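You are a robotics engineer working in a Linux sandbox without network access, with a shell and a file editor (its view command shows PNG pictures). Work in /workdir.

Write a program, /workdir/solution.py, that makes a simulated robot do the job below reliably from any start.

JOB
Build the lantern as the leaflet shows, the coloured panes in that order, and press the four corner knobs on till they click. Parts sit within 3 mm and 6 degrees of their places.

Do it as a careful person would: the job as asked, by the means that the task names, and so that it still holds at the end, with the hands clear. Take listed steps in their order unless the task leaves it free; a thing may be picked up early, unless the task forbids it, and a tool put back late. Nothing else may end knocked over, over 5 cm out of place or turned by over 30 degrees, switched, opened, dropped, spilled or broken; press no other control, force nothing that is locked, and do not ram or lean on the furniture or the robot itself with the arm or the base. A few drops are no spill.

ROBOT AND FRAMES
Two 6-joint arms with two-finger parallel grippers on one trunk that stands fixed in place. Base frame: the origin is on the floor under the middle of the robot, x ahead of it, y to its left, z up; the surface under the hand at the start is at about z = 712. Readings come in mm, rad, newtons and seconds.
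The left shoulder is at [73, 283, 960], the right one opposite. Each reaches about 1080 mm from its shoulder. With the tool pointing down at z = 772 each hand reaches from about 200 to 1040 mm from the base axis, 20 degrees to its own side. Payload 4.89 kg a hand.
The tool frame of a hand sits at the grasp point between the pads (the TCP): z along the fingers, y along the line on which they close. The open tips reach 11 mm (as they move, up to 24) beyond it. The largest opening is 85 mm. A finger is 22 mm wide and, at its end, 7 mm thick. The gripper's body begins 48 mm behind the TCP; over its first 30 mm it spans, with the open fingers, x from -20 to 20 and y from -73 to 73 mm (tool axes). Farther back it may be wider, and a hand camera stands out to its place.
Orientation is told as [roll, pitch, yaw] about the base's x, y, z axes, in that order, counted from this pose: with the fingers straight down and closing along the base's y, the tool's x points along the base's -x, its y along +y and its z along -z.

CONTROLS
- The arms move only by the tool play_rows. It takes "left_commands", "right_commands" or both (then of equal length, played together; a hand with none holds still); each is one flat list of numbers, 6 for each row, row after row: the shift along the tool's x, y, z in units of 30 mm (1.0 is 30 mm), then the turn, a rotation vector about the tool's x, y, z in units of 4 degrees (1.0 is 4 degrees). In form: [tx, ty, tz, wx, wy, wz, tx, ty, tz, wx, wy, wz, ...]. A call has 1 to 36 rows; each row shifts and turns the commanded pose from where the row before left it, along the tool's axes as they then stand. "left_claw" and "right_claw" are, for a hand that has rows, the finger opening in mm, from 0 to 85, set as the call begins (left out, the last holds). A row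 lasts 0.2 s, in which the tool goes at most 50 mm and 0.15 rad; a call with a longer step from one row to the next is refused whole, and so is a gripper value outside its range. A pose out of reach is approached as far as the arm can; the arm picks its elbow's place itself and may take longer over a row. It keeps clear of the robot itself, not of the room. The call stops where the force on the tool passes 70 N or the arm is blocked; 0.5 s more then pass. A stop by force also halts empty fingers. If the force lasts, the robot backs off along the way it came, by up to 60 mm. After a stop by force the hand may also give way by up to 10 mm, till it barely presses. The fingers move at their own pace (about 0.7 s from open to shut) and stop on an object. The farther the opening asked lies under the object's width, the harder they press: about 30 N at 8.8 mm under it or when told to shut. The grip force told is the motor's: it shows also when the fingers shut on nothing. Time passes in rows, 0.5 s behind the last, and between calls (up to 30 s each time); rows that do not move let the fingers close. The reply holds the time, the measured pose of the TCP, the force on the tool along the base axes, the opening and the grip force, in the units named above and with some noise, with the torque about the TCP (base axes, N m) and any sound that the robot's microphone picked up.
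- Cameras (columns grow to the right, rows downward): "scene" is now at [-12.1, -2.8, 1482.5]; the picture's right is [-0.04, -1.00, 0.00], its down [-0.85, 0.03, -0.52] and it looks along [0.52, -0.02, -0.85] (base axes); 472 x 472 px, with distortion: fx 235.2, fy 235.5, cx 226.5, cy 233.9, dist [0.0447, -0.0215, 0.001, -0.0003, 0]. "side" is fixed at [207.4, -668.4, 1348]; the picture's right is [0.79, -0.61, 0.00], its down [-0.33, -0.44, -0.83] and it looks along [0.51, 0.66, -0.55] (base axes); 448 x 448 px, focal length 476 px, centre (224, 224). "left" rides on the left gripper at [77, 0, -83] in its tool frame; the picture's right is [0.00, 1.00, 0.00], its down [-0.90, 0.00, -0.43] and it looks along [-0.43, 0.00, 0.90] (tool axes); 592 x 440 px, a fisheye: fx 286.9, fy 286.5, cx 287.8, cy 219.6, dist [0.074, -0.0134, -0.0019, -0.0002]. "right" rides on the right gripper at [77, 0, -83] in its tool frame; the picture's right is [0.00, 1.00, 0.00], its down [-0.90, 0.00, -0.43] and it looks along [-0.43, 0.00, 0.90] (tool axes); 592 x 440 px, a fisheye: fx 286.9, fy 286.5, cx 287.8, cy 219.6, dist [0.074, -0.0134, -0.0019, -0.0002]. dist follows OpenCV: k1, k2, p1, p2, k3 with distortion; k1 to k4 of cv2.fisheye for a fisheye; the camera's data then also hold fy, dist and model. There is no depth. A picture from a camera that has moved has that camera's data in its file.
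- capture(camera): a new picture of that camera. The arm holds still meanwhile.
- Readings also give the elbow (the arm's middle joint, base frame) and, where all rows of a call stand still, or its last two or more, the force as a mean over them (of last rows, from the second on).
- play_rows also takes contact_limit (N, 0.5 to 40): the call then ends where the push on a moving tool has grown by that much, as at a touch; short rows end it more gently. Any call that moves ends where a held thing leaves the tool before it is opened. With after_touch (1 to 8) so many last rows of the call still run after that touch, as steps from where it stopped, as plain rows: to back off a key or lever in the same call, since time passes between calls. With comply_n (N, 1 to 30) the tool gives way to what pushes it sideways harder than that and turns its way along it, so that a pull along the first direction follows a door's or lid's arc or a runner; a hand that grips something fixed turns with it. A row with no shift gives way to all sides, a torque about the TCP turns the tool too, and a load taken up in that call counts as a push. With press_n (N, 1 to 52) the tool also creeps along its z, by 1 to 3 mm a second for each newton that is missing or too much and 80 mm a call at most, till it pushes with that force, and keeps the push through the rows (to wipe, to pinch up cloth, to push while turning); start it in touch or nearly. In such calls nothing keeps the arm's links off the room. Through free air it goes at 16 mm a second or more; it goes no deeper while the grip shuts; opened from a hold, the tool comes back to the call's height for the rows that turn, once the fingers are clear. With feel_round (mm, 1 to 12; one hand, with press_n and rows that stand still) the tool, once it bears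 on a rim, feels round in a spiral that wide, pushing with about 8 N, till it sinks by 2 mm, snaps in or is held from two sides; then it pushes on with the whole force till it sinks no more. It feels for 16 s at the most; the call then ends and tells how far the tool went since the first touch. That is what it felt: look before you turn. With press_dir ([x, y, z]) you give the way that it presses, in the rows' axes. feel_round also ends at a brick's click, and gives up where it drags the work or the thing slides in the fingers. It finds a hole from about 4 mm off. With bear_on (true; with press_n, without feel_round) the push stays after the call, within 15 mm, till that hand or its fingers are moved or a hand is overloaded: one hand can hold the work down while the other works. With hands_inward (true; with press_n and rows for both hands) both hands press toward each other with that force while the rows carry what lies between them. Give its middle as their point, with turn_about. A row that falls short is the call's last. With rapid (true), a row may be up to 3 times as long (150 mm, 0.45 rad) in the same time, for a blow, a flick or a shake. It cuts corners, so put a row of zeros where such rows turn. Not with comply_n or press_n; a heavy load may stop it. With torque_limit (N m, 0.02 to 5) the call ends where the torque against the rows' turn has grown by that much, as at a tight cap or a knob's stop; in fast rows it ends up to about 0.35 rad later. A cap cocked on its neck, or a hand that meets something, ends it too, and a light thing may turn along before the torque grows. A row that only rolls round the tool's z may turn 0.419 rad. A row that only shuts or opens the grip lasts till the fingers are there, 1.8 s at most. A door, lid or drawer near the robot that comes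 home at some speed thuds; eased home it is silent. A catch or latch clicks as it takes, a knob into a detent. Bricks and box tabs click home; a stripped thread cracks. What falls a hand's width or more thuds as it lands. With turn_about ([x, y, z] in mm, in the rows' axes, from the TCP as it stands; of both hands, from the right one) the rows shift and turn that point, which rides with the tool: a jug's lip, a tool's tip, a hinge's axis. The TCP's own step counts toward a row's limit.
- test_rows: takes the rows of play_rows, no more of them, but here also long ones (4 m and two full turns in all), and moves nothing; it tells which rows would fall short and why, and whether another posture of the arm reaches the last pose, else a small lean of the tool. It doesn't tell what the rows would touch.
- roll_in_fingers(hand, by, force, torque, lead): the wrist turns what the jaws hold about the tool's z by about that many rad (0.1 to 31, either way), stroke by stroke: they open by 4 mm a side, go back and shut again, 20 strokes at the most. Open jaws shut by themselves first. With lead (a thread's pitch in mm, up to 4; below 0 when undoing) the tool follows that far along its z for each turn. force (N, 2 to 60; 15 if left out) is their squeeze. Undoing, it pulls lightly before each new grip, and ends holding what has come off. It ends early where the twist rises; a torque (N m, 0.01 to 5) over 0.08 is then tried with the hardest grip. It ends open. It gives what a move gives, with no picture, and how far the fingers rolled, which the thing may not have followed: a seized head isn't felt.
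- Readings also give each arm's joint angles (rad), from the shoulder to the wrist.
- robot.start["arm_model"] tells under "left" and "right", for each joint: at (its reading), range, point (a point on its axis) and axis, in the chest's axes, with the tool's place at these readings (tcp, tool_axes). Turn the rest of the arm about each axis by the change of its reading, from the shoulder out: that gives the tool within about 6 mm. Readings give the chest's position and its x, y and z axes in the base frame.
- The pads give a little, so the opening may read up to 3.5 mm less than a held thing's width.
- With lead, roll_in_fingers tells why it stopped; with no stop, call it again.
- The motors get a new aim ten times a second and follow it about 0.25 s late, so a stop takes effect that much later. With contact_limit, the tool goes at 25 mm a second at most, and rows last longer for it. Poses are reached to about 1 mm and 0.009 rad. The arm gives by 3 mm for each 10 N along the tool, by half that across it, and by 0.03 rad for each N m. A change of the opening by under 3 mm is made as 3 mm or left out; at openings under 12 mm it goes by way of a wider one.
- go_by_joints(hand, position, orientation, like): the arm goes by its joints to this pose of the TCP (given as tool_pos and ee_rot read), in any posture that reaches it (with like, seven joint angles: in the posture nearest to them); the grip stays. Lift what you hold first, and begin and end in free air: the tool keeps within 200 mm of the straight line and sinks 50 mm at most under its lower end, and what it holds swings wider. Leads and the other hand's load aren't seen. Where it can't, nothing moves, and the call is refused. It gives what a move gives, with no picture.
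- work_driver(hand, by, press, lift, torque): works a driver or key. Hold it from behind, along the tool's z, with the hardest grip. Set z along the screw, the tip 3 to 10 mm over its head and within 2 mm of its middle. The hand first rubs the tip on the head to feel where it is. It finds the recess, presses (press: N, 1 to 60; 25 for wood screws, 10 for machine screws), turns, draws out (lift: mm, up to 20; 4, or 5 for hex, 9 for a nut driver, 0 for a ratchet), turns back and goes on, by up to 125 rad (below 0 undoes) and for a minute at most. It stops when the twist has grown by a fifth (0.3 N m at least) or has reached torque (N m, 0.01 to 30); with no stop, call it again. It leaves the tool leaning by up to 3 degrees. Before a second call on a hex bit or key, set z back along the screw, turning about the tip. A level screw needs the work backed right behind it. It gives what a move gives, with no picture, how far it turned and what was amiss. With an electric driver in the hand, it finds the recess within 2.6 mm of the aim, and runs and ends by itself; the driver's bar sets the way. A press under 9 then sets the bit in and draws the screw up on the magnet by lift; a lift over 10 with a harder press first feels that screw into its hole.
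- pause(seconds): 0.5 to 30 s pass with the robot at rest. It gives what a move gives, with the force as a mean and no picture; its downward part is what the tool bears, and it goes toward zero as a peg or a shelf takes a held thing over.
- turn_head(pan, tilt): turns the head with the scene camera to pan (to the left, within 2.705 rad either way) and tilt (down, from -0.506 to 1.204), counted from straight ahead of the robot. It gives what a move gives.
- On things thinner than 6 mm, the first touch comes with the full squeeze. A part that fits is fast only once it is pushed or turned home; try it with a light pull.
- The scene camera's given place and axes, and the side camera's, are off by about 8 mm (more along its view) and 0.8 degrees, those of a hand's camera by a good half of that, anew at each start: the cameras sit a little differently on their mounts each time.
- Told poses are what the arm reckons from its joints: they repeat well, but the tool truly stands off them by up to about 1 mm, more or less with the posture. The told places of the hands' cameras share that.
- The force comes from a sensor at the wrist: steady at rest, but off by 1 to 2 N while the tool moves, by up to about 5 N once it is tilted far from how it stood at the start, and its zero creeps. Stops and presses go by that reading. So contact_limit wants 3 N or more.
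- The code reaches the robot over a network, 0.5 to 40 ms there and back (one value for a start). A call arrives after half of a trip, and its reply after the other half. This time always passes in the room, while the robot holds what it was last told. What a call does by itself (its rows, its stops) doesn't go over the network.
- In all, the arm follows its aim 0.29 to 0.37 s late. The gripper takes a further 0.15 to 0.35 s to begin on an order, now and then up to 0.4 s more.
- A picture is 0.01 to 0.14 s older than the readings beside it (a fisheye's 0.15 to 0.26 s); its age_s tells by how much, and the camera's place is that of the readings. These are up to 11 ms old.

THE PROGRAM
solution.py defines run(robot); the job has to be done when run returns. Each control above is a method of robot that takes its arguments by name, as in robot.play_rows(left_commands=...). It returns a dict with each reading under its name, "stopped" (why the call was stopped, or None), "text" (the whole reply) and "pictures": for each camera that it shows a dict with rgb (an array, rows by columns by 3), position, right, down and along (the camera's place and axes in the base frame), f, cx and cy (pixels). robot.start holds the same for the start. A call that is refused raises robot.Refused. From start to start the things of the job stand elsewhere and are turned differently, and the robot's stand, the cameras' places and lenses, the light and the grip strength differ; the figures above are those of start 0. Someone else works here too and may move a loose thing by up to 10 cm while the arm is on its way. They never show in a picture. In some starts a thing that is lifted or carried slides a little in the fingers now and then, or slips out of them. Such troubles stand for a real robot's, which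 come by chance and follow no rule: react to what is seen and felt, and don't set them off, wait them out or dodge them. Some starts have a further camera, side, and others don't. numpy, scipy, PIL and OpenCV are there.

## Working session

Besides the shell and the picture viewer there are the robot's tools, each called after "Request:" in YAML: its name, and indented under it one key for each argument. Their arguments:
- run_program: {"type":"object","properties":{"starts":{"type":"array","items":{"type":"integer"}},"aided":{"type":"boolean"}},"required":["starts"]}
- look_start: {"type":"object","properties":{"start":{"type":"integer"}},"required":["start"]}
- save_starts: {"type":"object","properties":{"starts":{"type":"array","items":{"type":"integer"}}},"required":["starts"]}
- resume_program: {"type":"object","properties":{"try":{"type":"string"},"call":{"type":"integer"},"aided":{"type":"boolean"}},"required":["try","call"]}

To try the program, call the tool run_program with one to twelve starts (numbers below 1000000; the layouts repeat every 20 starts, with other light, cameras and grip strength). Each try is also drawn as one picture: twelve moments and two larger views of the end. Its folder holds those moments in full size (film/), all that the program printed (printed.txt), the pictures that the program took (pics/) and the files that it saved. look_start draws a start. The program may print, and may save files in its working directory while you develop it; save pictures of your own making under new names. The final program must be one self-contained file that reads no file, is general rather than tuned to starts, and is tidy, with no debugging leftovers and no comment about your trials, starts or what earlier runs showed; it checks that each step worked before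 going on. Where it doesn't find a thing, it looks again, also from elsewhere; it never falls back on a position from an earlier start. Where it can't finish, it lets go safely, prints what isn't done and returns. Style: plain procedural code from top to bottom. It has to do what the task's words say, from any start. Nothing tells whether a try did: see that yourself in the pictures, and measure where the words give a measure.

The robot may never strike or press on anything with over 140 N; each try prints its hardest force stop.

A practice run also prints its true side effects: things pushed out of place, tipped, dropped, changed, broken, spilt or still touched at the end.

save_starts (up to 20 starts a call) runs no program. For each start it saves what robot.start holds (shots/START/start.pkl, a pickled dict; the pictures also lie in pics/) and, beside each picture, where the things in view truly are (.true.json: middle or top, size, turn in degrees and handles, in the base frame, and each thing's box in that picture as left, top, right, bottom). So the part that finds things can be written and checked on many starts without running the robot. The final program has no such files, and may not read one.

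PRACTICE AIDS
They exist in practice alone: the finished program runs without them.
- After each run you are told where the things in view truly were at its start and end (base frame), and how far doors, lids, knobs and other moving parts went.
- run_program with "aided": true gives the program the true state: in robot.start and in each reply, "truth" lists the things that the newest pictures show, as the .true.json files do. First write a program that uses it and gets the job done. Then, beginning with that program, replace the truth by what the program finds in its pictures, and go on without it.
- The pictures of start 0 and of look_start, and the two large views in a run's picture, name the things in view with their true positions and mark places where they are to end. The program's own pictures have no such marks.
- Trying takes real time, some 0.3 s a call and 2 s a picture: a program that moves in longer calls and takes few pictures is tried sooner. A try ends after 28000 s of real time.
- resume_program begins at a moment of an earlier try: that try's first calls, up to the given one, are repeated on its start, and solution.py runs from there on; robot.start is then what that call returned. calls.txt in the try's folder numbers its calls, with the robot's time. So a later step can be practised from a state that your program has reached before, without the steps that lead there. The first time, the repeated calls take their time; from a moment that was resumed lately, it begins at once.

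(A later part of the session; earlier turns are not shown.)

```bash
cd /workdir; cat src/70_handle.py
```

```text
# ---------------------------------------------------------------- measuring

def measure_loose(views, part, reach, any_way_up=False):
    """Measures a part that is not yet built in; tells whether it is really there.

    It is taken to have stayed about where it was, unless the pictures clearly show otherwise.
    """
    starts = similar_poses(part) + (fallen_poses(part.kind, centre_of(part)[:3, 3]) if any_way_up else [])
    stayed = refine(views, part) + 0.08, part.pose
    moved = home_in(views, part, starts, reach), part.pose
    score, part.pose = max(stayed, moved, key=lambda result: result[0])
    note(' loose', part.name, [stayed[0], moved[0]], P(part.pose), tilt_of(part.pose))
    return score > 0.38 or match(views, part, world.parts) > 0.6


def measure_held(view, part, grasp):
    """Measures how a part sits in the fingers now; tells whether it is still there.

    It is taken to have slid towards the tips at most, unless the picture clearly shows more.
    """
    before, pivot = part.pose, grasp.centre
    give = np.array({"light": (0.7, 0.5, 0.7, 2, 2, 0.1), "knob": (0.3, 0.3, 0.6, 0.7, 0.7, 0.1),
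                     "roof": (0.7, 0.5, 0.7, 1.5, 1.5, 3)}.get(part.kind, (0.5, 0.3, 0.6, 0.4, 0.4, 0.4)))
    turns = [start for place in (before, grasp.first) for start in turns_of(place, spread_of(12 * (part.kind == "roof"), 2))]
    results = []
    for across, swings, slack, handicap in (((0,), (0,), 1, 0), (spread_of(4, 1), spread_of(15, 1.5), 3, 0.25 if part.kind == "knob" else 0.08)):
        moves = [slide @ pose(pitch=swing) for slide in shifts(across, (0,), np.arange(-3, 22, slack / 2)) for swing in swings]
        best_pose([view], part, turns, pivot @ np.array(moves) @ inverse(pivot))
        unmoved = np.linalg.norm(step_between(before @ pivot, part.pose @ pivot)[:3]) < 1.8 and part.kind != "roof" and slack == 1
        fit([view], [loose([part], slack * give, before if unmoved else None, pivot)], spans=(4, 3, 2, 2, 2))
        results.append((match([view], part) - handicap, part.pose))
    score, part.pose = max(results, key=lambda result: result[0])
    score *= min(1.0, tint_share([view], part) / 0.4)
    if score < 0.2:
        part.pose = before
    note(' held', part.name, round(score, 2), [r[0] for r in results], D(inverse(grasp.tool) @ pivot, part.pose @ pivot))
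    return width_of(grasp.hand) > grasp.grip.shut + (0.7 if score < 0.4 else 0.3)


def measure_fixture(view, fixture):
    """Measures an empty holder, or the base and all that is built on it in one."""
    before = fixture.pose
    if fixture.built:
        parts, level = built_parts(), at_height(upright(before), BOARD_Z + BASE_HEIGHT - 0.5)
    else:
        parts, level = [fixture], None
        best_pose([view], fixture, [before], shifts(spread_of(4, 1), spread_of(4, 1)), world.parts)
    fit([view], [loose(parts, (1.0, 1.0, 0.7, 0.15, 0.15, 0.4), level)], world.parts, spans=(4, 3, 2, 2))
    note(' lantern', D(before, parts[0].pose), P(parts[0].pose), [round(match([view], part, world.parts), 2) for part in parts])


# ---------------------------------------------------------------- taking a part

def nudge(hand, x=0.0, y=0.0, z=0.0, step=5.0, **options):
    return move(hand, shifted(world.aim[hand], x, y, z), step, **options)


def line_up(hand, goal, **options):
    """Moves to a pose and takes out what is left sideways, in the whole millimetres that the arm can do."""
    if not move(hand, goal, 5, **options):
        return False
    miss = np.round(goal[:2, 3] - tool_of(hand)[:2, 3])
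    return not miss.any() or nudge(hand, *miss)


def hover_over(part, goals):
    """Brings a hand above a part, measures the part from there and returns a grasp that suits it, or None."""
    for _ in range(3):
        grasp, planned_for = plan(part, goals), part.pose
        if grasp is None:
            return None
        note('take', part.name, grasp.hand, round(grasp.cost, 1), P(resting(part) @ grasp.tool @ TOOL_DOWN), '->', P(goals[grasp.goal] @ grasp.tool @ TOOL_DOWN))
        call_up(grasp.hand)
        if not travel(grasp.hand, raised(resting(part) @ grasp.tool, 65), grasp.grip.opening):
            return None
        grasp.views, fallen = [look(grasp.hand)], has_fallen(part)
        keep(part.name + '_h', grasp.views[0])
        if not measure_loose(grasp.views, part, 8, part.kind == "knob" and not part.studied) or has_fallen(part) != fallen:
            return None
        change = step_between(planned_for, part.pose)
        if np.linalg.norm(change[:3]) < 8 and np.linalg.norm(change[3:]) < np.radians(8):
            return grasp
    return None


def straddle(hand, tool):
    """Gets the wide open fingers round a pane that is hardly narrower than they are apart.

    One finger goes down beside it first and pushes it along, while the other comes down over the far edge.
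    """
    finger = pose(carry(tool, (0, 42.6, fingertip(85))), yaw_of(tool))

    def stance(aside, lean, up):
        return finger @ pose((0, aside, up), roll=-lean) @ inverse(finger) @ tool

    move(hand, stance(3, 6, 6), 3)
    move(hand, stance(3, 6, -4), 0.8, contact_limit=4)
    floor = carry(tool_of(hand), (0, 42.6, fingertip(85)))[2] - finger[2, 3]
    note('  straddle', floor, force_on(hand))
    for aside, lean in ((-2, 6), (-3, 3), (-4, 1), (-5, 0)):
        move(hand, stance(aside, lean, floor + 0.7), 1, contact_limit=20)
        note('  straddle', D(tool, tool_of(hand)), force_on(hand))
    nudge(hand, z=-2, step=0.5, contact_limit=10)
    note('  straddle', D(tool, tool_of(hand)), force_on(hand))


def take(part, goals):
    """Picks a part up in a way that suits one of the goals; returns the grasp, or None if it was not taken."""
    grasp = hover_over(part, goals)
    if grasp is None:
        return None
    hand, grip = grasp.hand, grasp.grip
    move(hand, raised(resting(part) @ grasp.tool, 62))
    if move(hand, raised(resting(part) @ grasp.tool, 14 if grip.width == grip.opening else 12), 5, rest=1, contact_limit=8):
        views = grasp.views + [look(hand)]
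        keep(part.name + '_g', views[1])
        if (evidence(views[1:], part) > 0.15 and measure_loose(views, part, 3)) or has_fallen(part):
            tool = resting(part) @ grasp.tool
            if grip.width == grip.opening:
                straddle(hand, tool)
            else:
                line_up(hand, raised(tool, 6))
                if not move(hand, raised(world.aim[hand], tool[2, 3] - world.aim[hand][2, 3]), 2, contact_limit=6):
                    nudge(hand, z=1)
            x, _, z = carry(inverse(tool_of(hand)), tool[:3, 3])
            width = set_claw(hand, grip.shut, 4)
            note(' gripped', width, world.reply[hand + "_finger_force"], force_on(hand), x, z)
            if abs(width - grip.width + 0.5) < 2.5:
                grasp.origin, grasp.holder = resting(part), part.holder
                if part.holder and part.kind != "frame":
                    part.holder.pose = at_height(grasp.origin, part.holder.pose[2, 3])
                grasp.first = pose((x, 0, z)) @ inverse(grasp.tool)
                part.hand, part.holder, part.pose, part.grasp = hand, None, grasp.first, grasp
                nudge(hand, z=26, step=4)
                return grasp
            set_claw(hand, grip.opening)
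    move(hand, raised(world.aim[hand], 65), 20)
    return None


# ---------------------------------------------------------------- placing a part

# How far above its seat a part begins to enter, and how far off it may be there.
SEATS = {"post": (TENON, 0.5), "light": (4, 1.2), "pane": (POST_HEIGHT, 0.6), "frame": (16, 1.8), "knob": (7, 0.7),
         "roof": (PLUG, 1.0), "rack": (18, 0.7)}


def offset_from(goal, part):
    """How far a held part is from a goal, along the axes of the base frame."""
    return (tool_of(part.hand) @ part.pose)[:3, 3] - goal[:3, 3]


def bring_over(part, grasp, fixture, seat, entry):
    """Carries a part to just above its seat, measuring both on the way; tells whether it is still held."""
    hand = grasp.hand
    travel(hand, shifted(fixture.pose @ seat @ grasp.tool, z=entry + 34))
    for height in (entry + 14, entry + 4):
        view = look(hand)
        there = measure_held(view, part, grasp)
        keep(part.name + '_a', view)
        if not there:
            return False
        measure_fixture(view, fixture)
        move(hand, shifted(fixture.pose @ seat @ inverse(part.pose), z=height), 5, rest=1, contact_limit=6)
    return True


def feel_in(part, goal, entry, play, tries):
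    """Lowers a held part until it has entered its seat, trying the likeliest places round the measured one."""
    hand = part.hand
    errors = np.array(block(spread_of(3.5, 0.14), spread_of(3.5, 0.14), (0,)))
    along, across = (errors @ tool_of(hand)[:3, :2]).T
    errors, steps = errors[:, :2], np.array(block(range(-5, 6), range(-5, 6), (0,)))[:, :2]
    belief = np.exp(-(along / 0.7) ** 2 - (across / 0.5) ** 2) + 0.04 * np.exp(-(along / 2.0) ** 2 - (across / 1.2) ** 2)

    def fits(place):
        return np.exp(-(np.abs(errors - place).max(axis=1) / (play + 0.15)) ** 3)

    move(hand, shifted(goal @ inverse(part.pose), z=entry + 2.5), 5, contact_limit=6)
    for _ in range(tries):
        here = offset_from(goal, part)
        step = max(steps, key=lambda step: belief @ fits(here[:2] + step))
        if step.any():
            nudge(hand, *step)
        free = nudge(hand, z=entry - 5 - here[2], step=0.8, contact_limit=5)
        if entry - 3.5 < offset_from(goal, part)[2] < entry - 0.8:
            note('  half', offset_from(goal, part) - (0, 0, entry))
            free = nudge(hand, z=entry - 5 - offset_from(goal, part)[2], step=0.8, contact_limit=9)
        reached = offset_from(goal, part)
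        note('  probe', step, free, reached - (0, 0, entry), force_on(hand), D(goal, tool_of(hand) @ part.pose)[3:])
        if reached[2] < entry - 3.2:
            return True
        belief *= 1 - 0.95 * fits(reached[:2])
        nudge(hand, z=3)
    return False


def slide_home(part, goal):
    """Lowers a part that has entered its seat until it bears; where it binds, the hand gives way sideways."""
    hand = part.hand
    for limit in (8, 10, 14, 18):
        if offset_from(goal, part)[2] > 6:
            nudge(hand, z=4 - offset_from(goal, part)[2], step=3, contact_limit=limit)
        free = nudge(hand, z=-offset_from(goal, part)[2] - 3.5, step=1, contact_limit=limit - 4)
        note(' seated', free, offset_from(goal, part), force_on(hand))
        if offset_from(goal, part)[2] < {"pane": 7, "knob": 4.2}.get(part.kind, 2.2):
            return True
        push = force_on(hand)[:2]
        nudge(hand, *np.sign(push) * (np.abs(push) > 2.5), z=1)
    return False


def let_go(part, grasp, lost=False):
    """Opens the hand and draws it back. A part that was lost is expected on the ground below."""
    part.pose, part.hand = tool_of(grasp.hand) @ part.pose, None
    if lost:
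        part.pose = shifted(part.pose, z=-gap_under(part.kind, part.pose))
    set_claw(grasp.hand, grasp.grip.opening)
    nudge(grasp.hand, z=50, step=15, rest=1)


def insert(part, grasp, fixture, seat):
    """Brings a held part into its seat on the base or in a holder and lets go; tells whether it got there.

    The hand keeps a part that will not go in.
    """
    entry, play = SEATS[part.kind if fixture.built else fixture.kind]
    for tries in (5, 16):
        if not bring_over(part, grasp, fixture, seat, entry):
            note('LOST', part.name, width_of(grasp.hand))
            let_go(part, grasp, lost=True)
            return False
        goal = fixture.pose @ seat
        if feel_in(part, goal, entry, play, tries) and (slide_home(part, goal) or not fixture.built):
            let_go(part, grasp)
            return True
        nudge(grasp.hand, z=entry + 10 - offset_from(goal, part)[2], step=4)
    return False


def set_down(part, grasp, goal):
    """Lowers a held part onto a place until it touches, and lets go; of a post by degrees, or it would topple."""
    hand = grasp.hand
    travel(hand, shifted(goal @ grasp.tool, z=20))
    held = measure_held(look(hand), part, grasp)
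    if held:
        move(hand, shifted(goal @ inverse(part.pose), z=12), 5, contact_limit=4)
        nudge(hand, z=-26, step=1.2, contact_limit=4)
        for slack in (-5, -2, 1.2) if part.kind == "post" else ():
            set_claw(hand, grasp.grip.width + slack)
    note('  down', offset_from(goal, part), force_on(grasp.hand), tilt_of(tool_of(hand) @ part.pose))
    let_go(part, grasp, lost=not held)


# ---------------------------------------------------------------- parts that have fallen or stand badly

def clear_places(part, attitude):
    """Poses just above the board where a part has room in an attitude, turned any way; the roomiest and handiest first."""
    heights = height_maps(part)[1]
    rings = [np.array(circle(radius, 1, count=40)) for radius in range(1, 100, 7)]
    spots = carry(world.board, block(range(-115, 60, 25), range(-325, 326, 25), (0,)))
    rooms = [7 * sum(itertools.takewhile(bool, (headroom(heights, spot + ring) > 0 for ring in rings))) for spot in spots]
    chosen = []
    for room, spot in sorted(zip(rooms, spots), key=lambda item: 0.12 * np.hypot(item[1][0] - 540, item[1][1]) - item[0]):
        if room > 20 and all(np.linalg.norm(spot - other) > 60 for other in chosen):
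            chosen.append(spot)
    places = [rested(part.kind, spot, pose(yaw=heading) @ attitude) for spot in chosen[:6] for heading in range(0, 360, 30)]
    outlines = [carry(place, part_points(part.kind)) for place in places]
    return [shifted(place, z=7) for place, points in zip(places, outlines)
            if headroom(heights, points) > -1 and inside_board(points).min() > 5]


def tipped_to(part, angle):
    """A part's attitude after it is tipped the shortest way to an angle from upright."""
    heading = np.degrees(np.arctan2(part.pose[1, 2], part.pose[0, 2]))
    return pose(pitch=angle - tilt_of(part.pose)) @ pose(yaw=-heading) @ part.pose


def move_to(part, places):
    """Takes a part and sets it down at one of some places."""
    if grasp := take(part, places):
        set_down(part, grasp, places[grasp.goal])


def relay(part, places, goals):
    """Carries a part to one of some places from which it can go on to one of its goals; tells whether there is such a place."""
    ways = pickups(part)
    for place in places if ways else ():
        if plan(part, [place], ways):
            known, part.pose = part.pose, shifted(place, z=-7)
            onward = plan(part, goals)
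            part.pose = known
            if onward:
                note('relay', part.name, P(place))
                move_to(part, [place])
                return True
    return False


def small_parts():
    return [part for part in world.parts if part.kind in ("knob", "light", "roof") and not part.built]


def clear_away(part):
    """Moves a part to a clear place just as it lies; tells whether it can be taken there."""
    places = clear_places(part, part.pose)
    if not plan(part, places):
        return False
    note('room', part.name)
    move_to(part, places)
    look_again(part)
    return True


def make_room(part):
    """Moves a small loose part that lies close beside a part out of the way; tells whether there is one."""
    others = sorted(small_parts(), key=lambda other: apart(other.pose, centre_of(part)))
    return any(other is not part and apart(other.pose, centre_of(part)) < 80 and clear_away(other) for other in others)


def will_be_hemmed_in(part):
    """Whether a hand could hardly get at a part any more beside the finished lantern."""
    known, lantern = world.parts, new_part("frame", shifted(the("base").pose, z=POST_HEIGHT + KNOB[-1][1]))
    world.parts = [other for other in known if other.kind not in ("post", "pane", "frame")] + [lantern]
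    hemmed_in = apart(part.pose, lantern.pose) < 170 and len(pickups(part)) < 6
    world.parts = known
    return hemmed_in


def put_in_rack(pane, grasp, rack, seat):
    """Stands a held pane in a rack, or failing that on the board."""
    if not insert(pane, grasp, rack, seat) and pane.hand:
        put_aside(pane, grasp)


def put_aside(part, grasp):
    """Sets a held part down on the board just as it is held."""
    maps, points = height_maps(), hand_points(grasp.grip.opening)
    places = clear_places(part, tool_of(grasp.hand) @ part.pose) + [grasp.origin]
    set_down(part, grasp, min(places, key=lambda place: effort(grasp.hand, place @ grasp.tool, points, maps, 50)))


def right_up(part):
    """Stands a fallen part up, or else lays it where and how that can be done next; tells whether there is a way."""
    if part.kind == "pane":
        seats = turns_of(np.eye(4), HALVES) + turns_of(pose((0, 0, PANE_HEIGHT), roll=180), HALVES)
        choices = list(itertools.product(free_holders("pane"), seats))
        goals = [rack.pose @ seat for rack, seat in choices]
        if plan(part, goals):
            if grasp := take(part, goals):
                put_in_rack(part, grasp, *choices[grasp.goal])
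            return True
    else:
        for angle in (0,) if part.kind == "post" else (0, 18):
            goals = clear_places(part, tipped_to(part, angle))
            if plan(part, goals):
                move_to(part, goals)
                return True
    if relay(part, clear_places(part, tipped_to(part, TIPPED[part.kind][0][0])), goals):
        return True
    if relay(part, clear_places(part, part.pose), clear_places(part, tipped_to(part, 86))) or make_room(part):
        return True
    note('NOWAY', part.name, P(part.pose))
    return False


# ---------------------------------------------------------------- building a part in

def sits_right(hand, part, seat):
    """Whether a part that was let go is seen on its seat, from the hand's place or from two more.

    If it is not, finds out where it is.
    """
    base, let_go_at, views = the("base"), part.pose, []
    middle = carry(base.pose @ seat, np.mean(LOOKS[part.kind].core, axis=0))
    for swing in (None, 60, -60):
        view = look(hand) if swing is None else look_at(hand, middle, bearing(hand, middle) + swing, 930, ahead=24)
        if view:
            views.append(view)
            if swing is not None:
                measure_fixture(view, base)
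            part.pose, part.built = base.pose @ seat, True
            fit([view], [loose([part], (1, 1, 1, 1, 1, 2))], world.parts)
            score, miss = evidence([view], part), step_between(base.pose @ seat, part.pose)
            note(' check', part.name, round(score, 2), D(base.pose @ seat, part.pose))
            keep(part.name + '_c', view)
            part.pose, part.built = base.pose @ seat, score > 0.4 and np.linalg.norm(miss[:3]) < 2.5
            if part.built:
                return True
    part.pose = let_go_at
    if not measure_loose(views, part, 9):
        look_again(part)
    return False


def has_clicked():
    return world.sounds.rfind("snap") > world.sounds.rfind("pop")


def press_knob(knob):
    """Presses a knob down with the shut fingertips, harder and harder; tells whether it clicked."""
    top = carry(knob.pose, (0, 0, KNOB[-1][1]))
    stances = [(hand, pose(top, bearing(hand, top), -lean) @ TOOL_DOWN @ pose((0, 0, -fingertip(0))))
               for lean in (0, 8, 16) for hand in sorted(HANDS, key=lambda hand: apart(world.aim[hand], knob.pose))]
    hand, tool = min(stances, key=lambda stance: max(MAX_STRETCH, stretch(stance[0], shifted(stance[1], z=25))))
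    call_up(hand)
    for _ in range(2):
        if travel(hand, shifted(tool, z=25), 0):
            line_up(hand, shifted(tool, z=7), rest=2, contact_limit=8)
            nudge(hand, z=-12, step=1, contact_limit=4)
            for force in (12, 20, 28, 36, 44, 52):
                nudge(hand, rest=5, press_n=force, press_dir=(-tool[2, :3]).tolist())
                note('  press', force, tool_of(hand)[:3, 3] - tool[:3, 3], force_on(hand))
                if has_clicked():
                    break
            nudge(hand, z=25, step=8)
        if has_clicked():
            return True
    return False


def build_in(part, seats):
    """Takes an upright part to one of some seats; tells whether it sits there, or else finds out where it is."""
    goals, world.sounds = [the("base").pose @ seat for seat in seats], ""
    if not plan(part, goals):
        relayed = part.kind != "pane" and relay(part, clear_places(part, tipped_to(part, 0)), goals)
        if relayed or not make_room(part):
            look_again(part)
        return False
    grasp = take(part, goals)
    if grasp and insert(part, grasp, the("base"), seats[grasp.goal]):
        part.built = sits_right(grasp.hand, part, seats[grasp.goal]) and (part.kind != "knob" or press_knob(part))
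        return part.built
    if part.hand and part.kind == "pane":
        put_in_rack(part, grasp, grasp.holder or free_holders("pane")[0], np.eye(4))
    elif part.hand:
        put_aside(part, grasp)
    look_again(part)
    return False


def spare_parts(name):
    return [part for part in parts_named(name) if not part.built]


def install(name, choose):
    """Builds in one part of a name; `choose` names a part and its seats, as poses in the frame of the base."""
    for part in filter(will_be_hemmed_in, small_parts() if spare_parts("frame") else ()):
        clear_away(part)
    for attempt in range(20):
        world.setbacks = max(0, attempt - 3)
        if not spare_parts(name):
            search(name)
        if not spare_parts(name):
            raise Unfinished(f"no {name} is to be seen")
        standing = [part for part in spare_parts(name) if not has_fallen(part)]
        fallen = next((part for part in spare_parts(name) if has_fallen(part) and (right_up(part) or not standing)), None)
        if fallen:
            look_again(fallen)
        elif build_in(*choose(standing)):
            return
        note('AGAIN', name)
    raise Unfinished(f"a {name} would not go into its place")
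```

```bash
cd /workdir; cat src/80_steps.py; cat dev/hook.py dev/inject.py /tmp/seq0.py /tmp/seq1.py dev/build.sh dev/sum.py
```

```text
# ---------------------------------------------------------------- the leaflet's steps

PANE_SIDES = {"blue pane": 0, "green pane": -90, "yellow pane": 180, "red pane": 90}
FRAME_TOP = POST_HEIGHT + FRAME_HEIGHT


def vacant(seats, name):
    taken = [part.pose for part in built_parts() if part.name == name]
    return [seat for seat in seats if all(apart(the("base").pose @ seat, place) > 20 for place in taken)]


def read_grooves(posts):
    """A close look at some posts from three sides, to see which way their grooves face."""
    posts = [post for post in posts if not post.studied]
    if not posts:
        return
    middle = np.mean([post.pose[:3, 3] for post in posts], axis=0) + (0, 0, 50)
    hand = nearest_hand(middle)
    views = [view for yaw in (60, 0, -60) if (view := look_at(hand, middle, yaw, 880, 12, yaw, 24))]
    for i, view in enumerate(views): keep(f'groove{i}', view)
    for post in 2 * posts if views else ():
        post.studied = measure_loose(views, post, 5) and turn_to_grooves(views, post)


def next_post(posts):
    """Pairs posts and corners so that all can be reached with the grooves facing inwards; far corners go first."""
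    read_grooves(posts)
    for post in posts:
        read_grooves([post])
    seats = vacant([pose((x, y, 0), 90 * quarter) for quarter, (x, y) in enumerate(CORNERS)], "post")
    plans = [[plan(post, [the("base").pose @ seat]) for seat in seats] for post in posts]
    costs = np.array([[option.cost if option else 1e3 for option in row] for row in plans])
    pairs = zip(*linear_sum_assignment(costs))
    post, seat = min(pairs, key=lambda pair: (costs[pair] == 1e3, 0.1 * posts[pair[0]].pose[0, 3] - seats[pair[1]][0, 3]))
    return posts[post], [seats[seat]]


def next_knob(knobs):
    """The knob farthest from the robot, while there are still most corners to choose from."""
    corners = vacant([pose((x, y, FRAME_TOP)) for x, y in CORNERS], "knob")
    return max(knobs, key=lambda knob: knob.pose[0, 3]), [seat for corner in corners for seat in turns_of(corner, ALL_ROUND)]


def only(seat, turns):
    return lambda parts: (parts[0], turns_of(seat, turns))


def build():
    for _ in CORNERS:
        install("post", next_post)
    mark('posts')
    install("light", only(pose((0, 0, -4)), ALL_ROUND))
    mark('light')
    for name, side in PANE_SIDES.items():
        install(name, only(pose(yaw=side) @ pose((0, CORNER, 0)), HALVES))
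    mark('panes')
    install("frame", only(pose((0, 0, POST_HEIGHT)), QUARTERS))
    mark('frame')
    for _ in CORNERS:
        install("knob", next_knob)
    mark('knobs')
    install("roof", only(pose((0, 0, FRAME_TOP)), QUARTERS))
    mark('roof')


def look_over():
    """A last look at the lantern from both sides. A part that should show there but does not no longer counts as built in."""
    middle, parts = carry(the("base").pose, (0, 0, 80)), built_parts()
    scores = [[] for _ in parts]
    for hand, yaw in zip(HANDS, (-50, 50)):
        if view := look_at(hand, middle, yaw, 930, 15, yaw, 24):
            measure_fixture(view, the("base"))
            for part, seen in zip(parts, scores):
                if len(outline(view, part, world.parts)[0]) > 60:
                    seen.append(match([view], part, world.parts))
    note('final', [(part.name[:4], np.round(seen, 2).tolist()) for part, seen in zip(parts, scores)])
    for part, seen in zip(parts, scores):
        part.built = max(seen, default=1.0) > 0.2


def clear_hands():
    """Sets down what is still held and takes both hands out to the sides."""
    world.bumps = 0
    for part in filter(None, map(held_by, HANDS)):
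        put_aside(part, part.grasp)
    for hand in HANDS if parts_named("base") else ():
        park(hand)


def run(robot):
    begin(robot)
    try:
        survey()
        mark('survey')
        build()
        look_over()
    except (Unfinished, robot.Refused) as reason:
        print("Stopped:", reason)
        note('UNFINISHED', reason)
    try:
        clear_hands()
    except (Unfinished, robot.Refused) as reason:
        print("The hands are not clear:", reason)
    left_over = Counter(KIT) - Counter(part.name for part in built_parts())
    if left_over:
        print("Not built in:", ", ".join(f"{count} x {name}" for name, count in left_over.items()))
    else:
        print("The lantern is built.")

# ---- dev hooks
import pickle, os, time, traceback
np.set_printoptions(precision=2,suppress=True,linewidth=200)
LOG=open('log.txt','w')
CALLS=[0]
def note(*a):
    print(f"[{CALLS[0]}]",*[round(float(x),2) if isinstance(x,(float,np.floating)) else [round(float(y),2) for y in x] if isinstance(x,list) and x and isinstance(x[0],(float,np.floating)) else x for x in a],file=LOG,flush=True)
def P(T):
    r,p,y=Rotation.from_matrix(T[:3,:3]).as_euler('xyz',degrees=True); return np.round(np.r_[T[:3,3],r,p,y],1)
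def D(a,b):
    s=step_between(a,b); return np.round(np.r_[s[:3],np.degrees(s[3:])],2)
def state():
    st={k:v for k,v in vars(world).items() if k not in('robot','reply')}
    for p in world.parts:
        if p.grasp is not None: p.grasp.views=None; p.grasp.grip=SimpleNamespace(**p.grasp.grip._asdict()) if hasattr(p.grasp.grip,'_asdict') else p.grasp.grip
    return st
def keep(name,view):
    v=SimpleNamespace(**{**vars(view),'image':None,'flow':None,'hues':None,'tints':{}})
    pickle.dump((v,state()),open(f"k{CALLS[0]:03d}_{name.replace(' ','_')}.pkl",'wb'))
def mark(name):
    note('MARK',name,'t',world.reply['t'],'cpu',round(time.process_time()))
    pickle.dump(state(),open(f'state_{name}.pkl','wb'))
class Spy:
    def __init__(s,r): s.r=r; s.start=r.start; s.Refused=r.Refused
    def __getattr__(s,n):
        f=getattr(s.r,n)
        def g(**k):
            CALLS[0]+=1
            o=f(**k)
            extra={a:b for a,b in o.items() if a not in s.start and not any(w in a for w in('joints allow','mean force','mean torque','stopped','text','stops so far'))}
            if n!='capture' and (extra or (o['stopped'] and 'contact_limit' not in k)): note('  !!',str(o['stopped'])[:150],str(extra)[:200])
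            return o
        return g
_run=run
def run(robot):
    robot=Spy(robot)
    if 'RESUME' in globals():
        world.robot,world.reply=robot,robot.start
        vars(world).update(pickle.loads(RESUME)); CALLS[0]=RESUME_CALL
        resumed()
    else: _run(robot)
# dev only: lets parts fall somewhere on their way, to practise picking them up again
TRUTH=[[]]; RNG=[None]; DROPS=[0]
def look(hand):
    o=world.robot.capture(camera=hand); TRUTH[0]=o.get('truth',TRUTH[0])
    return make_view(hand,o['pictures'][hand])
def tell(name,near):
    key=name.replace(' pane',' resin').replace('light','tea light').replace('post','lantern post').replace('frame','top frame')
    T=TRUTH[0]; T=T.get('things',T) if isinstance(T,dict) else T
    c=[t for t in T if key in t['name']]
    if c:
        t=min(c,key=lambda t:np.linalg.norm(np.array(t['centre'])-near)); note('TRUE',name,t['centre'],t['yaw'],t['tilt'],'EST',near)
_look_again=look_again
def look_again(part):
    old=list(world.parts); _look_again(part)
    for p in parts_named(part.name):
        if all(p is not q for q in old): tell(p.name,centre_of(p)[:3,3]); note('   tilt',tilt_of(p.pose))
_bring=bring_over
def bring_over(part,grasp,fixture,seat,entry):
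    global go
    if RNG[0] is None: RNG[0]=np.random.default_rng(int(abs(world.robot.start['left_tool_pos'][0]*1000))+SALT)
    rng=RNG[0]
    if not fixture.built or hasattr(grasp,'tried') or DROPS[0]>=MAXD or rng.random()>PD[part.kind]:
        grasp.tried=True; return _bring(part,grasp,fixture,seat,entry)
    DROPS[0]+=1; hand=grasp.hand; legs=[]; _go=go
    go=lambda h,g,step=40.,**k: legs.append(g) or True
    travel(hand,shifted(fixture.pose@seat@grasp.tool,z=entry+34)); go=_go
    pts=[world.aim[hand]]+legs; dur=np.array([0.9+np.linalg.norm(a[:3,3]-b[:3,3])/170 for a,b in zip(pts,pts[1:])])
    t=rng.uniform(0,min(dur.sum(),TMAX)) if rng.random()>LATE else dur.sum()-rng.uniform(0.4,1.5)
    for a,b,d in zip(pts,pts[1:],dur):
        if t>=d: go(hand,b); t-=d
        else:
            ps=path(a,b,3); go(hand,ps[int(np.clip((t-.3)/(d-.5),0,1)*(len(ps)-1))]); break
    note('DROPPED',part.name,P(tool_of(hand)@part.pose),'B',P(fixture.pose)[:2])
    set_claw(hand,min(85,grasp.grip.width+5),4); set_claw(hand,grasp.grip.shut,4)
    return False
SALT=0; MAXD=0; TMAX=4.0; PD=dict(post=0,light=0,pane=0,frame=0,knob=0,roof=0)
LATE=0
LATE=0.6; SALT=7; MAXD=2; TMAX=4.0; PD=dict(post=0.03,light=0.15,pane=0.08,frame=0.4,knob=0.2,roof=0.9)
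#!/bin/bash
cd /workdir; cat src/[0-9]*.py "$@" > solution.py; python3 -m py_compile solution.py && wc -l solution.py
import sys,re,glob
for d in sorted(glob.glob(f'/workdir/runs/{sys.argv[1]}_start*'),key=lambda d:int(d.split('start')[1])):
    L=open(d+'/log.txt').read().split('\n'); out=[];n=0;sl=0;hs=[];again=0
    for l in L:
        m=re.match(r'\[(\d+)\] +(\S+) ?(.*)',l)
        if not m: continue
        c,k,r=m.groups()
        if k=='take': n=0;hs=[];sl=0;se=0;hand=r.split(' left')[0]!=r
        if k=='probe': n+=1
        if k=='seated': se+=1
        if k=='held':
            hs.append(float(re.search(r' (-?\d\.\d+) ',' '+r).group(1))); sl=[float(x) for x in r.split('[')[-1].strip(' ]').split()]
        if k=='check':
            name=r.split(' 0')[0].split(' -0')[0]; sc=re.search(r'-?\d\.\d+',r).group(0)
            big=f" slid{np_}" if (np_:=[round(x) for x in sl] if sl and (max(map(abs,sl[:3]))>2 or max(map(abs,sl[3:]))>3) else '') else ''
            out.append(f"{name[:2]}{'L' if hand else 'R'}{n}{'s%d'%se if se>1 else ''}{'(h%.2f)'%min(hs) if hs and min(hs)<.4 else ''}{'(c'+sc+')' if float(sc)<.47 else ''}{big.replace(', ',',')}")
        if k=='press': f=r.split()[0]
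        if k=='!!' and 'snap' in r: out.append('*')
        elif k=='!!' and 'left the tool' in r: out.append(f'SLIP@{c}')
        elif k=='!!' and 'thud' in r and 'None' in r: pass
        elif k=='!!': out.append(f'!!{c}:'+re.sub(r"None|[{}']|hand out of reach, approached as far as the arm can",'',r)[:50])
        if k in('AGAIN','relay','room','NOWAY'): out.append(f'{k.lower()}@{c}')
        if k=='DROPPED': out.append(f'DROP {r[:2]}@{c}')
        if k=='TRUE': out.append('t'+r.split(' EST')[0].split()[-1])
        if k in('UNFINISHED','WRONG'): out.append(f'{k}@{c} {r}')
        if k=='MARK' and 'roof' in r: out.append('DONE '+c+' '+r[5:])
    print(d.split('start')[1]+':',' '.join(out))
```

```bash
cd /workdir; cat dev/off.py dev/o18.py dev/o19.py dev/f.sh dev/resume.sh; cat /tmp/l8.py; ls runs | tail -30; df -h /workdir | tail -1
```

```text
import glob,pickle,json,os,sys,time
for _f in sorted(glob.glob('/workdir/src/[0-9]*.py')): exec(compile(open(_f).read(),_f,'exec'))
def note(*a): pass
def keep(*a): pass
np.set_printoptions(precision=2,suppress=True,linewidth=170)
STARTS=[0,3,5,6,10,11,13,18,19]
def truth(s):
    th={}
    for f in glob.glob(f'/workdir/shots/{s%20}/pics/*.true.json'):
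        for t in json.load(open(f))['things']: th[(t['name'],tuple(t['centre']))]=t
    return list(th.values())
def true_of(s,name): return [t for t in truth(s) if name in t['name']]
def true_B(s):
    f=true_of(s,'frame')[0]['centre']; return np.array([f[0]+115,f[1]+170,734.])
def view_from(d):
    world.reply=dict(world.reply); world.reply[d['hand']+'_width']=d['width']
    return make_view(d['hand'],d['pic'])
def load(s):
    st=pickle.load(open(f'/workdir/shots/{s}/start.pkl','rb'))
    begin(SimpleNamespace(start=st))
    V={'L':make_view('left',st['pictures']['left']),'R':make_view('right',st['pictures']['right'])}
    for k,d in pickle.load(open(glob.glob(f'/workdir/runs/01[01]_start{s}/views.pkl')[0],'rb')).items(): V[k]=view_from(d)
    return V
def draw(view,parts,others=(),sc=3,box=None,fingers=False,text='',gain=1.0,pad=15):
    px=[project(view,carry(place_in(view,p),outline(view,p,others)[0])) for p in parts]
    allp=np.vstack(px) if px else np.zeros((0,2))
    if box is None: box=[*(allp.min(0)-pad),*(allp.max(0)+pad)] if len(allp) else [0,0,592,440]
    x0,y0,x1,y1=[int(v) for v in np.clip(box,0,[592,440,592,440])]
    im=cv2.resize(np.clip(view.image[y0:y1,x0:x1,::-1]*gain,0,255).astype(np.uint8),None,fx=sc,fy=sc,interpolation=cv2.INTER_CUBIC)
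    f=lambda p:tuple(np.round((p-(x0,y0)+.5)*sc-.5).astype(int).tolist())
    for q,c in zip(px,itertools.cycle([(0,255,0),(255,255,0),(255,0,255)])):
        for p in q: cv2.circle(im,f(p),0 if sc<4 else 1,c,-1)
    if fingers:
        for s_ in view.fingers:
            h=cv2.convexHull(project(view,carry(view.tool,s_.corners)).astype(np.float32))[:,0]
            cv2.polylines(im,[np.array([f(p) for p in h])],True,(0,0,255),1)
    im=np.ascontiguousarray(im[::-1,::-1]); cv2.putText(im,text,(3,14),0,.5,(0,255,255),1)
    return im
def sheet(ims,cols,out='/workdir/view/a.png',maxw=1900):
    H=max(i.shape[0] for i in ims);W=max(i.shape[1] for i in ims)
    ims=[np.pad(i,((0,H-i.shape[0]),(0,W-i.shape[1]),(0,0))) for i in ims]
    while len(ims)%cols: ims.append(ims[0]*0)
    im=np.vstack([np.hstack(ims[i:i+cols]) for i in range(0,len(ims),cols)])
    if im.shape[1]>maxw: im=cv2.resize(im,None,fx=maxw/im.shape[1],fy=maxw/im.shape[1],interpolation=cv2.INTER_AREA)
    cv2.imwrite(out,im)
def P(T):
    r,p,y=Rotation.from_matrix(T[:3,:3]).as_euler('xyz',degrees=True); return np.round(np.r_[T[:3,3],r,p,y],2)
def D(a,b):
    s=step_between(a,b); return np.round(np.r_[s[:3],np.degrees(s[3:])],2)
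def load_cal(s):
    V=load(s); m=pickle.load(open('/workdir/dev/mounts.pkl','rb'))
    for h in HANDS: world.mount[h]=m[s,h]
    return V
def old(f,hand,width=85.2):
    p=pickle.load(open('/workdir/runs/'+f+'.pkl','rb'))
    return view_from(dict(hand=hand,pic=p,width=width))
def hand_of(f):
    p=pickle.load(open('/workdir/runs/'+f+'.pkl','rb')); return 'left' if abs(p['cx']-287.8)<.05 and abs(p['f']-286.9)<.05 and abs(p['cy']-219.6)<.05 else '?'
def kept(f):
    v,st=pickle.load(open(f if f.startswith('/') else glob.glob('/workdir/runs/'+f+'*')[0],'rb'))
    vars(world).update(st)
    if 'holders' in st:
        for p in list(world.parts):
            p.holder=None
            if p.kind in HOLDERS and not p.hand and (p.kind=='base' or not p.built): p.holder=holder_of(p)
    v.image=v.rgb.astype(np.float32); v.tints={}; return v
def refinger(v,w): v.fingers=[solid(s) for s in gripper_solids(w)]
def grasp_of(part):
    best=min(grasps_of(part.kind),key=lambda g:np.linalg.norm(step_between(inverse(g[2]),part.pose)*[.1,.1,.1,57,57,57])+.01*g[0])
    return SimpleNamespace(centre=best[1],tool=best[2],hand=part.hand)
def loud():
    global note
    def note(*a): print(*[round(float(x),2) if isinstance(x,(float,np.floating)) else np.round(x,2) if isinstance(x,list) else x for x in a])
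def pic(run,name):
    d=f'/workdir/runs/{run}/pics/{name}'; p=json.load(open(d+'.json')); p['rgb']=cv2.imread(d+'.png')[:,:,::-1].copy()
    return view_from(dict(hand=name.split('_')[1],pic=p,width=85.2))
def begin_run(run):
    """world for a run, from the start pickle of its layout"""
    s=int(run.split('start')[1]); st=pickle.load(open(f'/workdir/shots/{s%20}/start.pkl','rb')); begin(SimpleNamespace(start=st))
    names=sorted(os.path.basename(f)[:-4] for f in glob.glob(f'/workdir/runs/{run}/pics/*.png') if 'left' in f or 'right' in f)
    return [pic(run,n) for n in names[:6]]
_kept=kept
def kept(f):
    v=_kept(f); world.setbacks=getattr(world,'setbacks',0); world.random=np.random.default_rng(0)
    for p in world.parts:
        if not hasattr(p,'studied'): p.studied=getattr(p,'grooves_read',False)
    return v
_kept2=kept
def kept(f):
    v=_kept2(f)
    if not parts_named('leaflet'): world.parts.insert(0,new_part('leaflet',upright(the('base').pose)))
    return v
exec(open('/workdir/dev/off.py').read()); loud()
import warnings; warnings.simplefilter('ignore')
def inspections(run,name,a,b):
    for f in sorted(glob.glob(f'/workdir/runs/{run}/k*_{name.replace(" ","_")}_i0.pkl'),key=lambda f:int(os.path.basename(f)[1:].split("_")[0])):
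        if a<=int(os.path.basename(f)[1:].split("_")[0])<=b: yield sorted(glob.glob(f[:-5]+'*'))
def redo(fs,name):
    vs=[kept(f) for f in fs]
    # the spot looked at: where the view rays meet
    A=np.zeros((3,3));b=np.zeros(3)
    for v in vs:
        d=v.tool[:3,:3]@(-np.sin(np.radians(24)),0,np.cos(np.radians(24))); M=np.eye(3)-np.outer(d,d); A+=M; b+=M@eye(v)[:3,3]
    spot=np.linalg.solve(A,b)
    n=len(world.parts); t=time.time(); find_close(vs,name,(pose(spot),np.array([130,130]))); print(fs[0][14:],spot,round(time.time()-t),len(world.parts)-n)
    return vs,(world.parts[-1] if len(world.parts)>n else None),spot
if __name__=='__main__':
  ims=[]
  for run,name,a,b in (('020_start5','green pane',335,342),('020_start2','green pane',328,356),('020_start7','green pane',189,200),('020_start13','post',47,80)):
    for fs in inspections(run,name,a,b):
        vs,p,spot=redo(fs,name)
        for v in vs:
            c=project(v,spot); ims.append(draw(v,[p] if p else [],world.parts,sc=1,box=[c[0]-150,c[1]-150,c[0]+150,c[1]+130],text=fs[0][23:35]))
  sheet(ims,6)
__name__='x'
exec(open('/workdir/dev/o18.py').read())
import re
def note(*a): pass
def cases(name,runs='0[12][0-9]*'):
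    for d in sorted(glob.glob('/workdir/runs/'+runs)):
        if not os.path.exists(d+'/log.txt'): continue
        for l in open(d+'/log.txt'):
            m=re.match(r'\[(\d+)\] TRUE ([a-z ]+) \[(.*?)\] (\S+) (\S+) EST',l)
            if m and m.group(2).endswith(name):
                fs=sorted(glob.glob(f"{d}/k{int(m.group(1)):03d}_{m.group(2).replace(' ','_')}_i?.pkl"))
                if len(fs)>1: yield fs,m.group(2),np.array(eval(m.group(3))),float(m.group(4)),float(m.group(5))
def again(fs,name):
    vs=[kept(f) for f in fs]
    A=np.zeros((3,3));b=np.zeros(3)
    for v in vs:
        d=v.tool[:3,:3]@(-np.sin(np.radians(24)),0,np.cos(np.radians(24))); M=np.eye(3)-np.outer(d,d); A+=M; b+=M@eye(v)[:3,3]
    spot=np.linalg.solve(A,b)
    n=len(world.parts); find_close(vs,name,(pose(spot),np.array([130,130])))
    return vs,world.parts[n:]
def table(name,runs='0[12][0-9]*',onlybad=False):
    bad=0;n=0;T=time.time()
    for fs,nm,c,yaw,tilt in cases(name,runs):
        vs,ps=again(fs,nm); n+=1
        if not ps: print(fs[0][14:-12],'NONE',tilt); bad+=1; continue
        p=min(ps,key=lambda p:np.linalg.norm(centre_of(p)[:3,3]-c)); e=np.linalg.norm(centre_of(p)[:3,3]-c)
        t=tilt_of(p.pose); b=e>2.2 or (abs(t-tilt)>8 and nm.split()[-1] not in('pane','frame')); bad+=b
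        if b or not onlybad: print(fs[0][14:-12],'true',tilt,'est',round(t),'err',round(e,1),'ev',round(evidence(vs,p),2),'BAD'*int(b))
    print(name,'bad',bad,'of',n,round((time.time()-T)/max(n,1),1),'s each')
f(){ awk -F'[][]' -v a=${2:-0} -v b=${3:-9999} '$2>=a && $2<=b' runs/$1/log.txt | grep -v -E "${4:-lantern|grooves}" | sed 's/  */ /g; s/\[ /[/g; s/\. / /g' | cut -c1-170; }
#!/bin/bash
# usage: resume.sh run_dir mark file_with_resumed
cd /workdir
call=$(grep "MARK $2 " runs/$1/log.txt | head -1 | sed 's/\[\([0-9]*\)\].*/\1/')
python3 - <<P > /tmp/r.py
print(open('dev/hook.py').read()); print("RESUME =",repr(open('runs/$1/state_$2.pkl','rb').read())); print("RESUME_CALL = $call"); print(open('$3').read())
P
dev/build.sh /tmp/r.py; echo call $call
exec(open('/workdir/dev/o19.py').read())
vars(world).update(pickle.load(open('/workdir/runs/'+sys.argv[1]+'/state_frame.pkl','rb')))
k=parts_named('knob')[0]; world.parts=[p for p in world.parts if p.built or p.kind not in('knob','roof')]+[k]
B=upright(the('base').pose); maps=height_maps(k); print(P(B))
cfg=[(grip,hand_points(grip.width,grip.opening)) for grip in GRIPS['knob']]
k.pose=pose((0,0,718)); G=[[t for _,_,t in grasps_of(k,grip)] for grip,_ in cfg]; print([len(g) for g in G])
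for x in range(130,-111,-10):
    row=''
    for y in range(250,-331,-10):
        s=carry(B,(x,y,0)); s[2]=718; s[2]=ground_at(s); k.pose=pose(s)
        if headroom(maps[0],s+np.array(circle(8,1)))<0: row+='#'; continue
        if x<0 and (abs(y)>130): row+=' '; continue
        row+=next(('.+'[i] for i,((grip,pts),g) in enumerate(zip(cfg,G)) if any(effort(h,k.pose@t,pts,maps,130)<np.inf for t in g for h in HANDS)),'X')
    print(f'{x:4d}',row)
022_start40
022_start41
022_start42
022_start43
022_start44
022_start45
022_start46
022_start47
022_start48
022_start49
023_start48
024_start48
025_start48
026_start48
027_start50
027_start51
027_start52
027_start53
027_start55
027_start56
027_start58
027_start59
028_start40
028_start44
028_start54
028_start57
028_start58
028_start63
028_start72
028_start79
/dev/vda        252G  9.4G   72G  12% /
```

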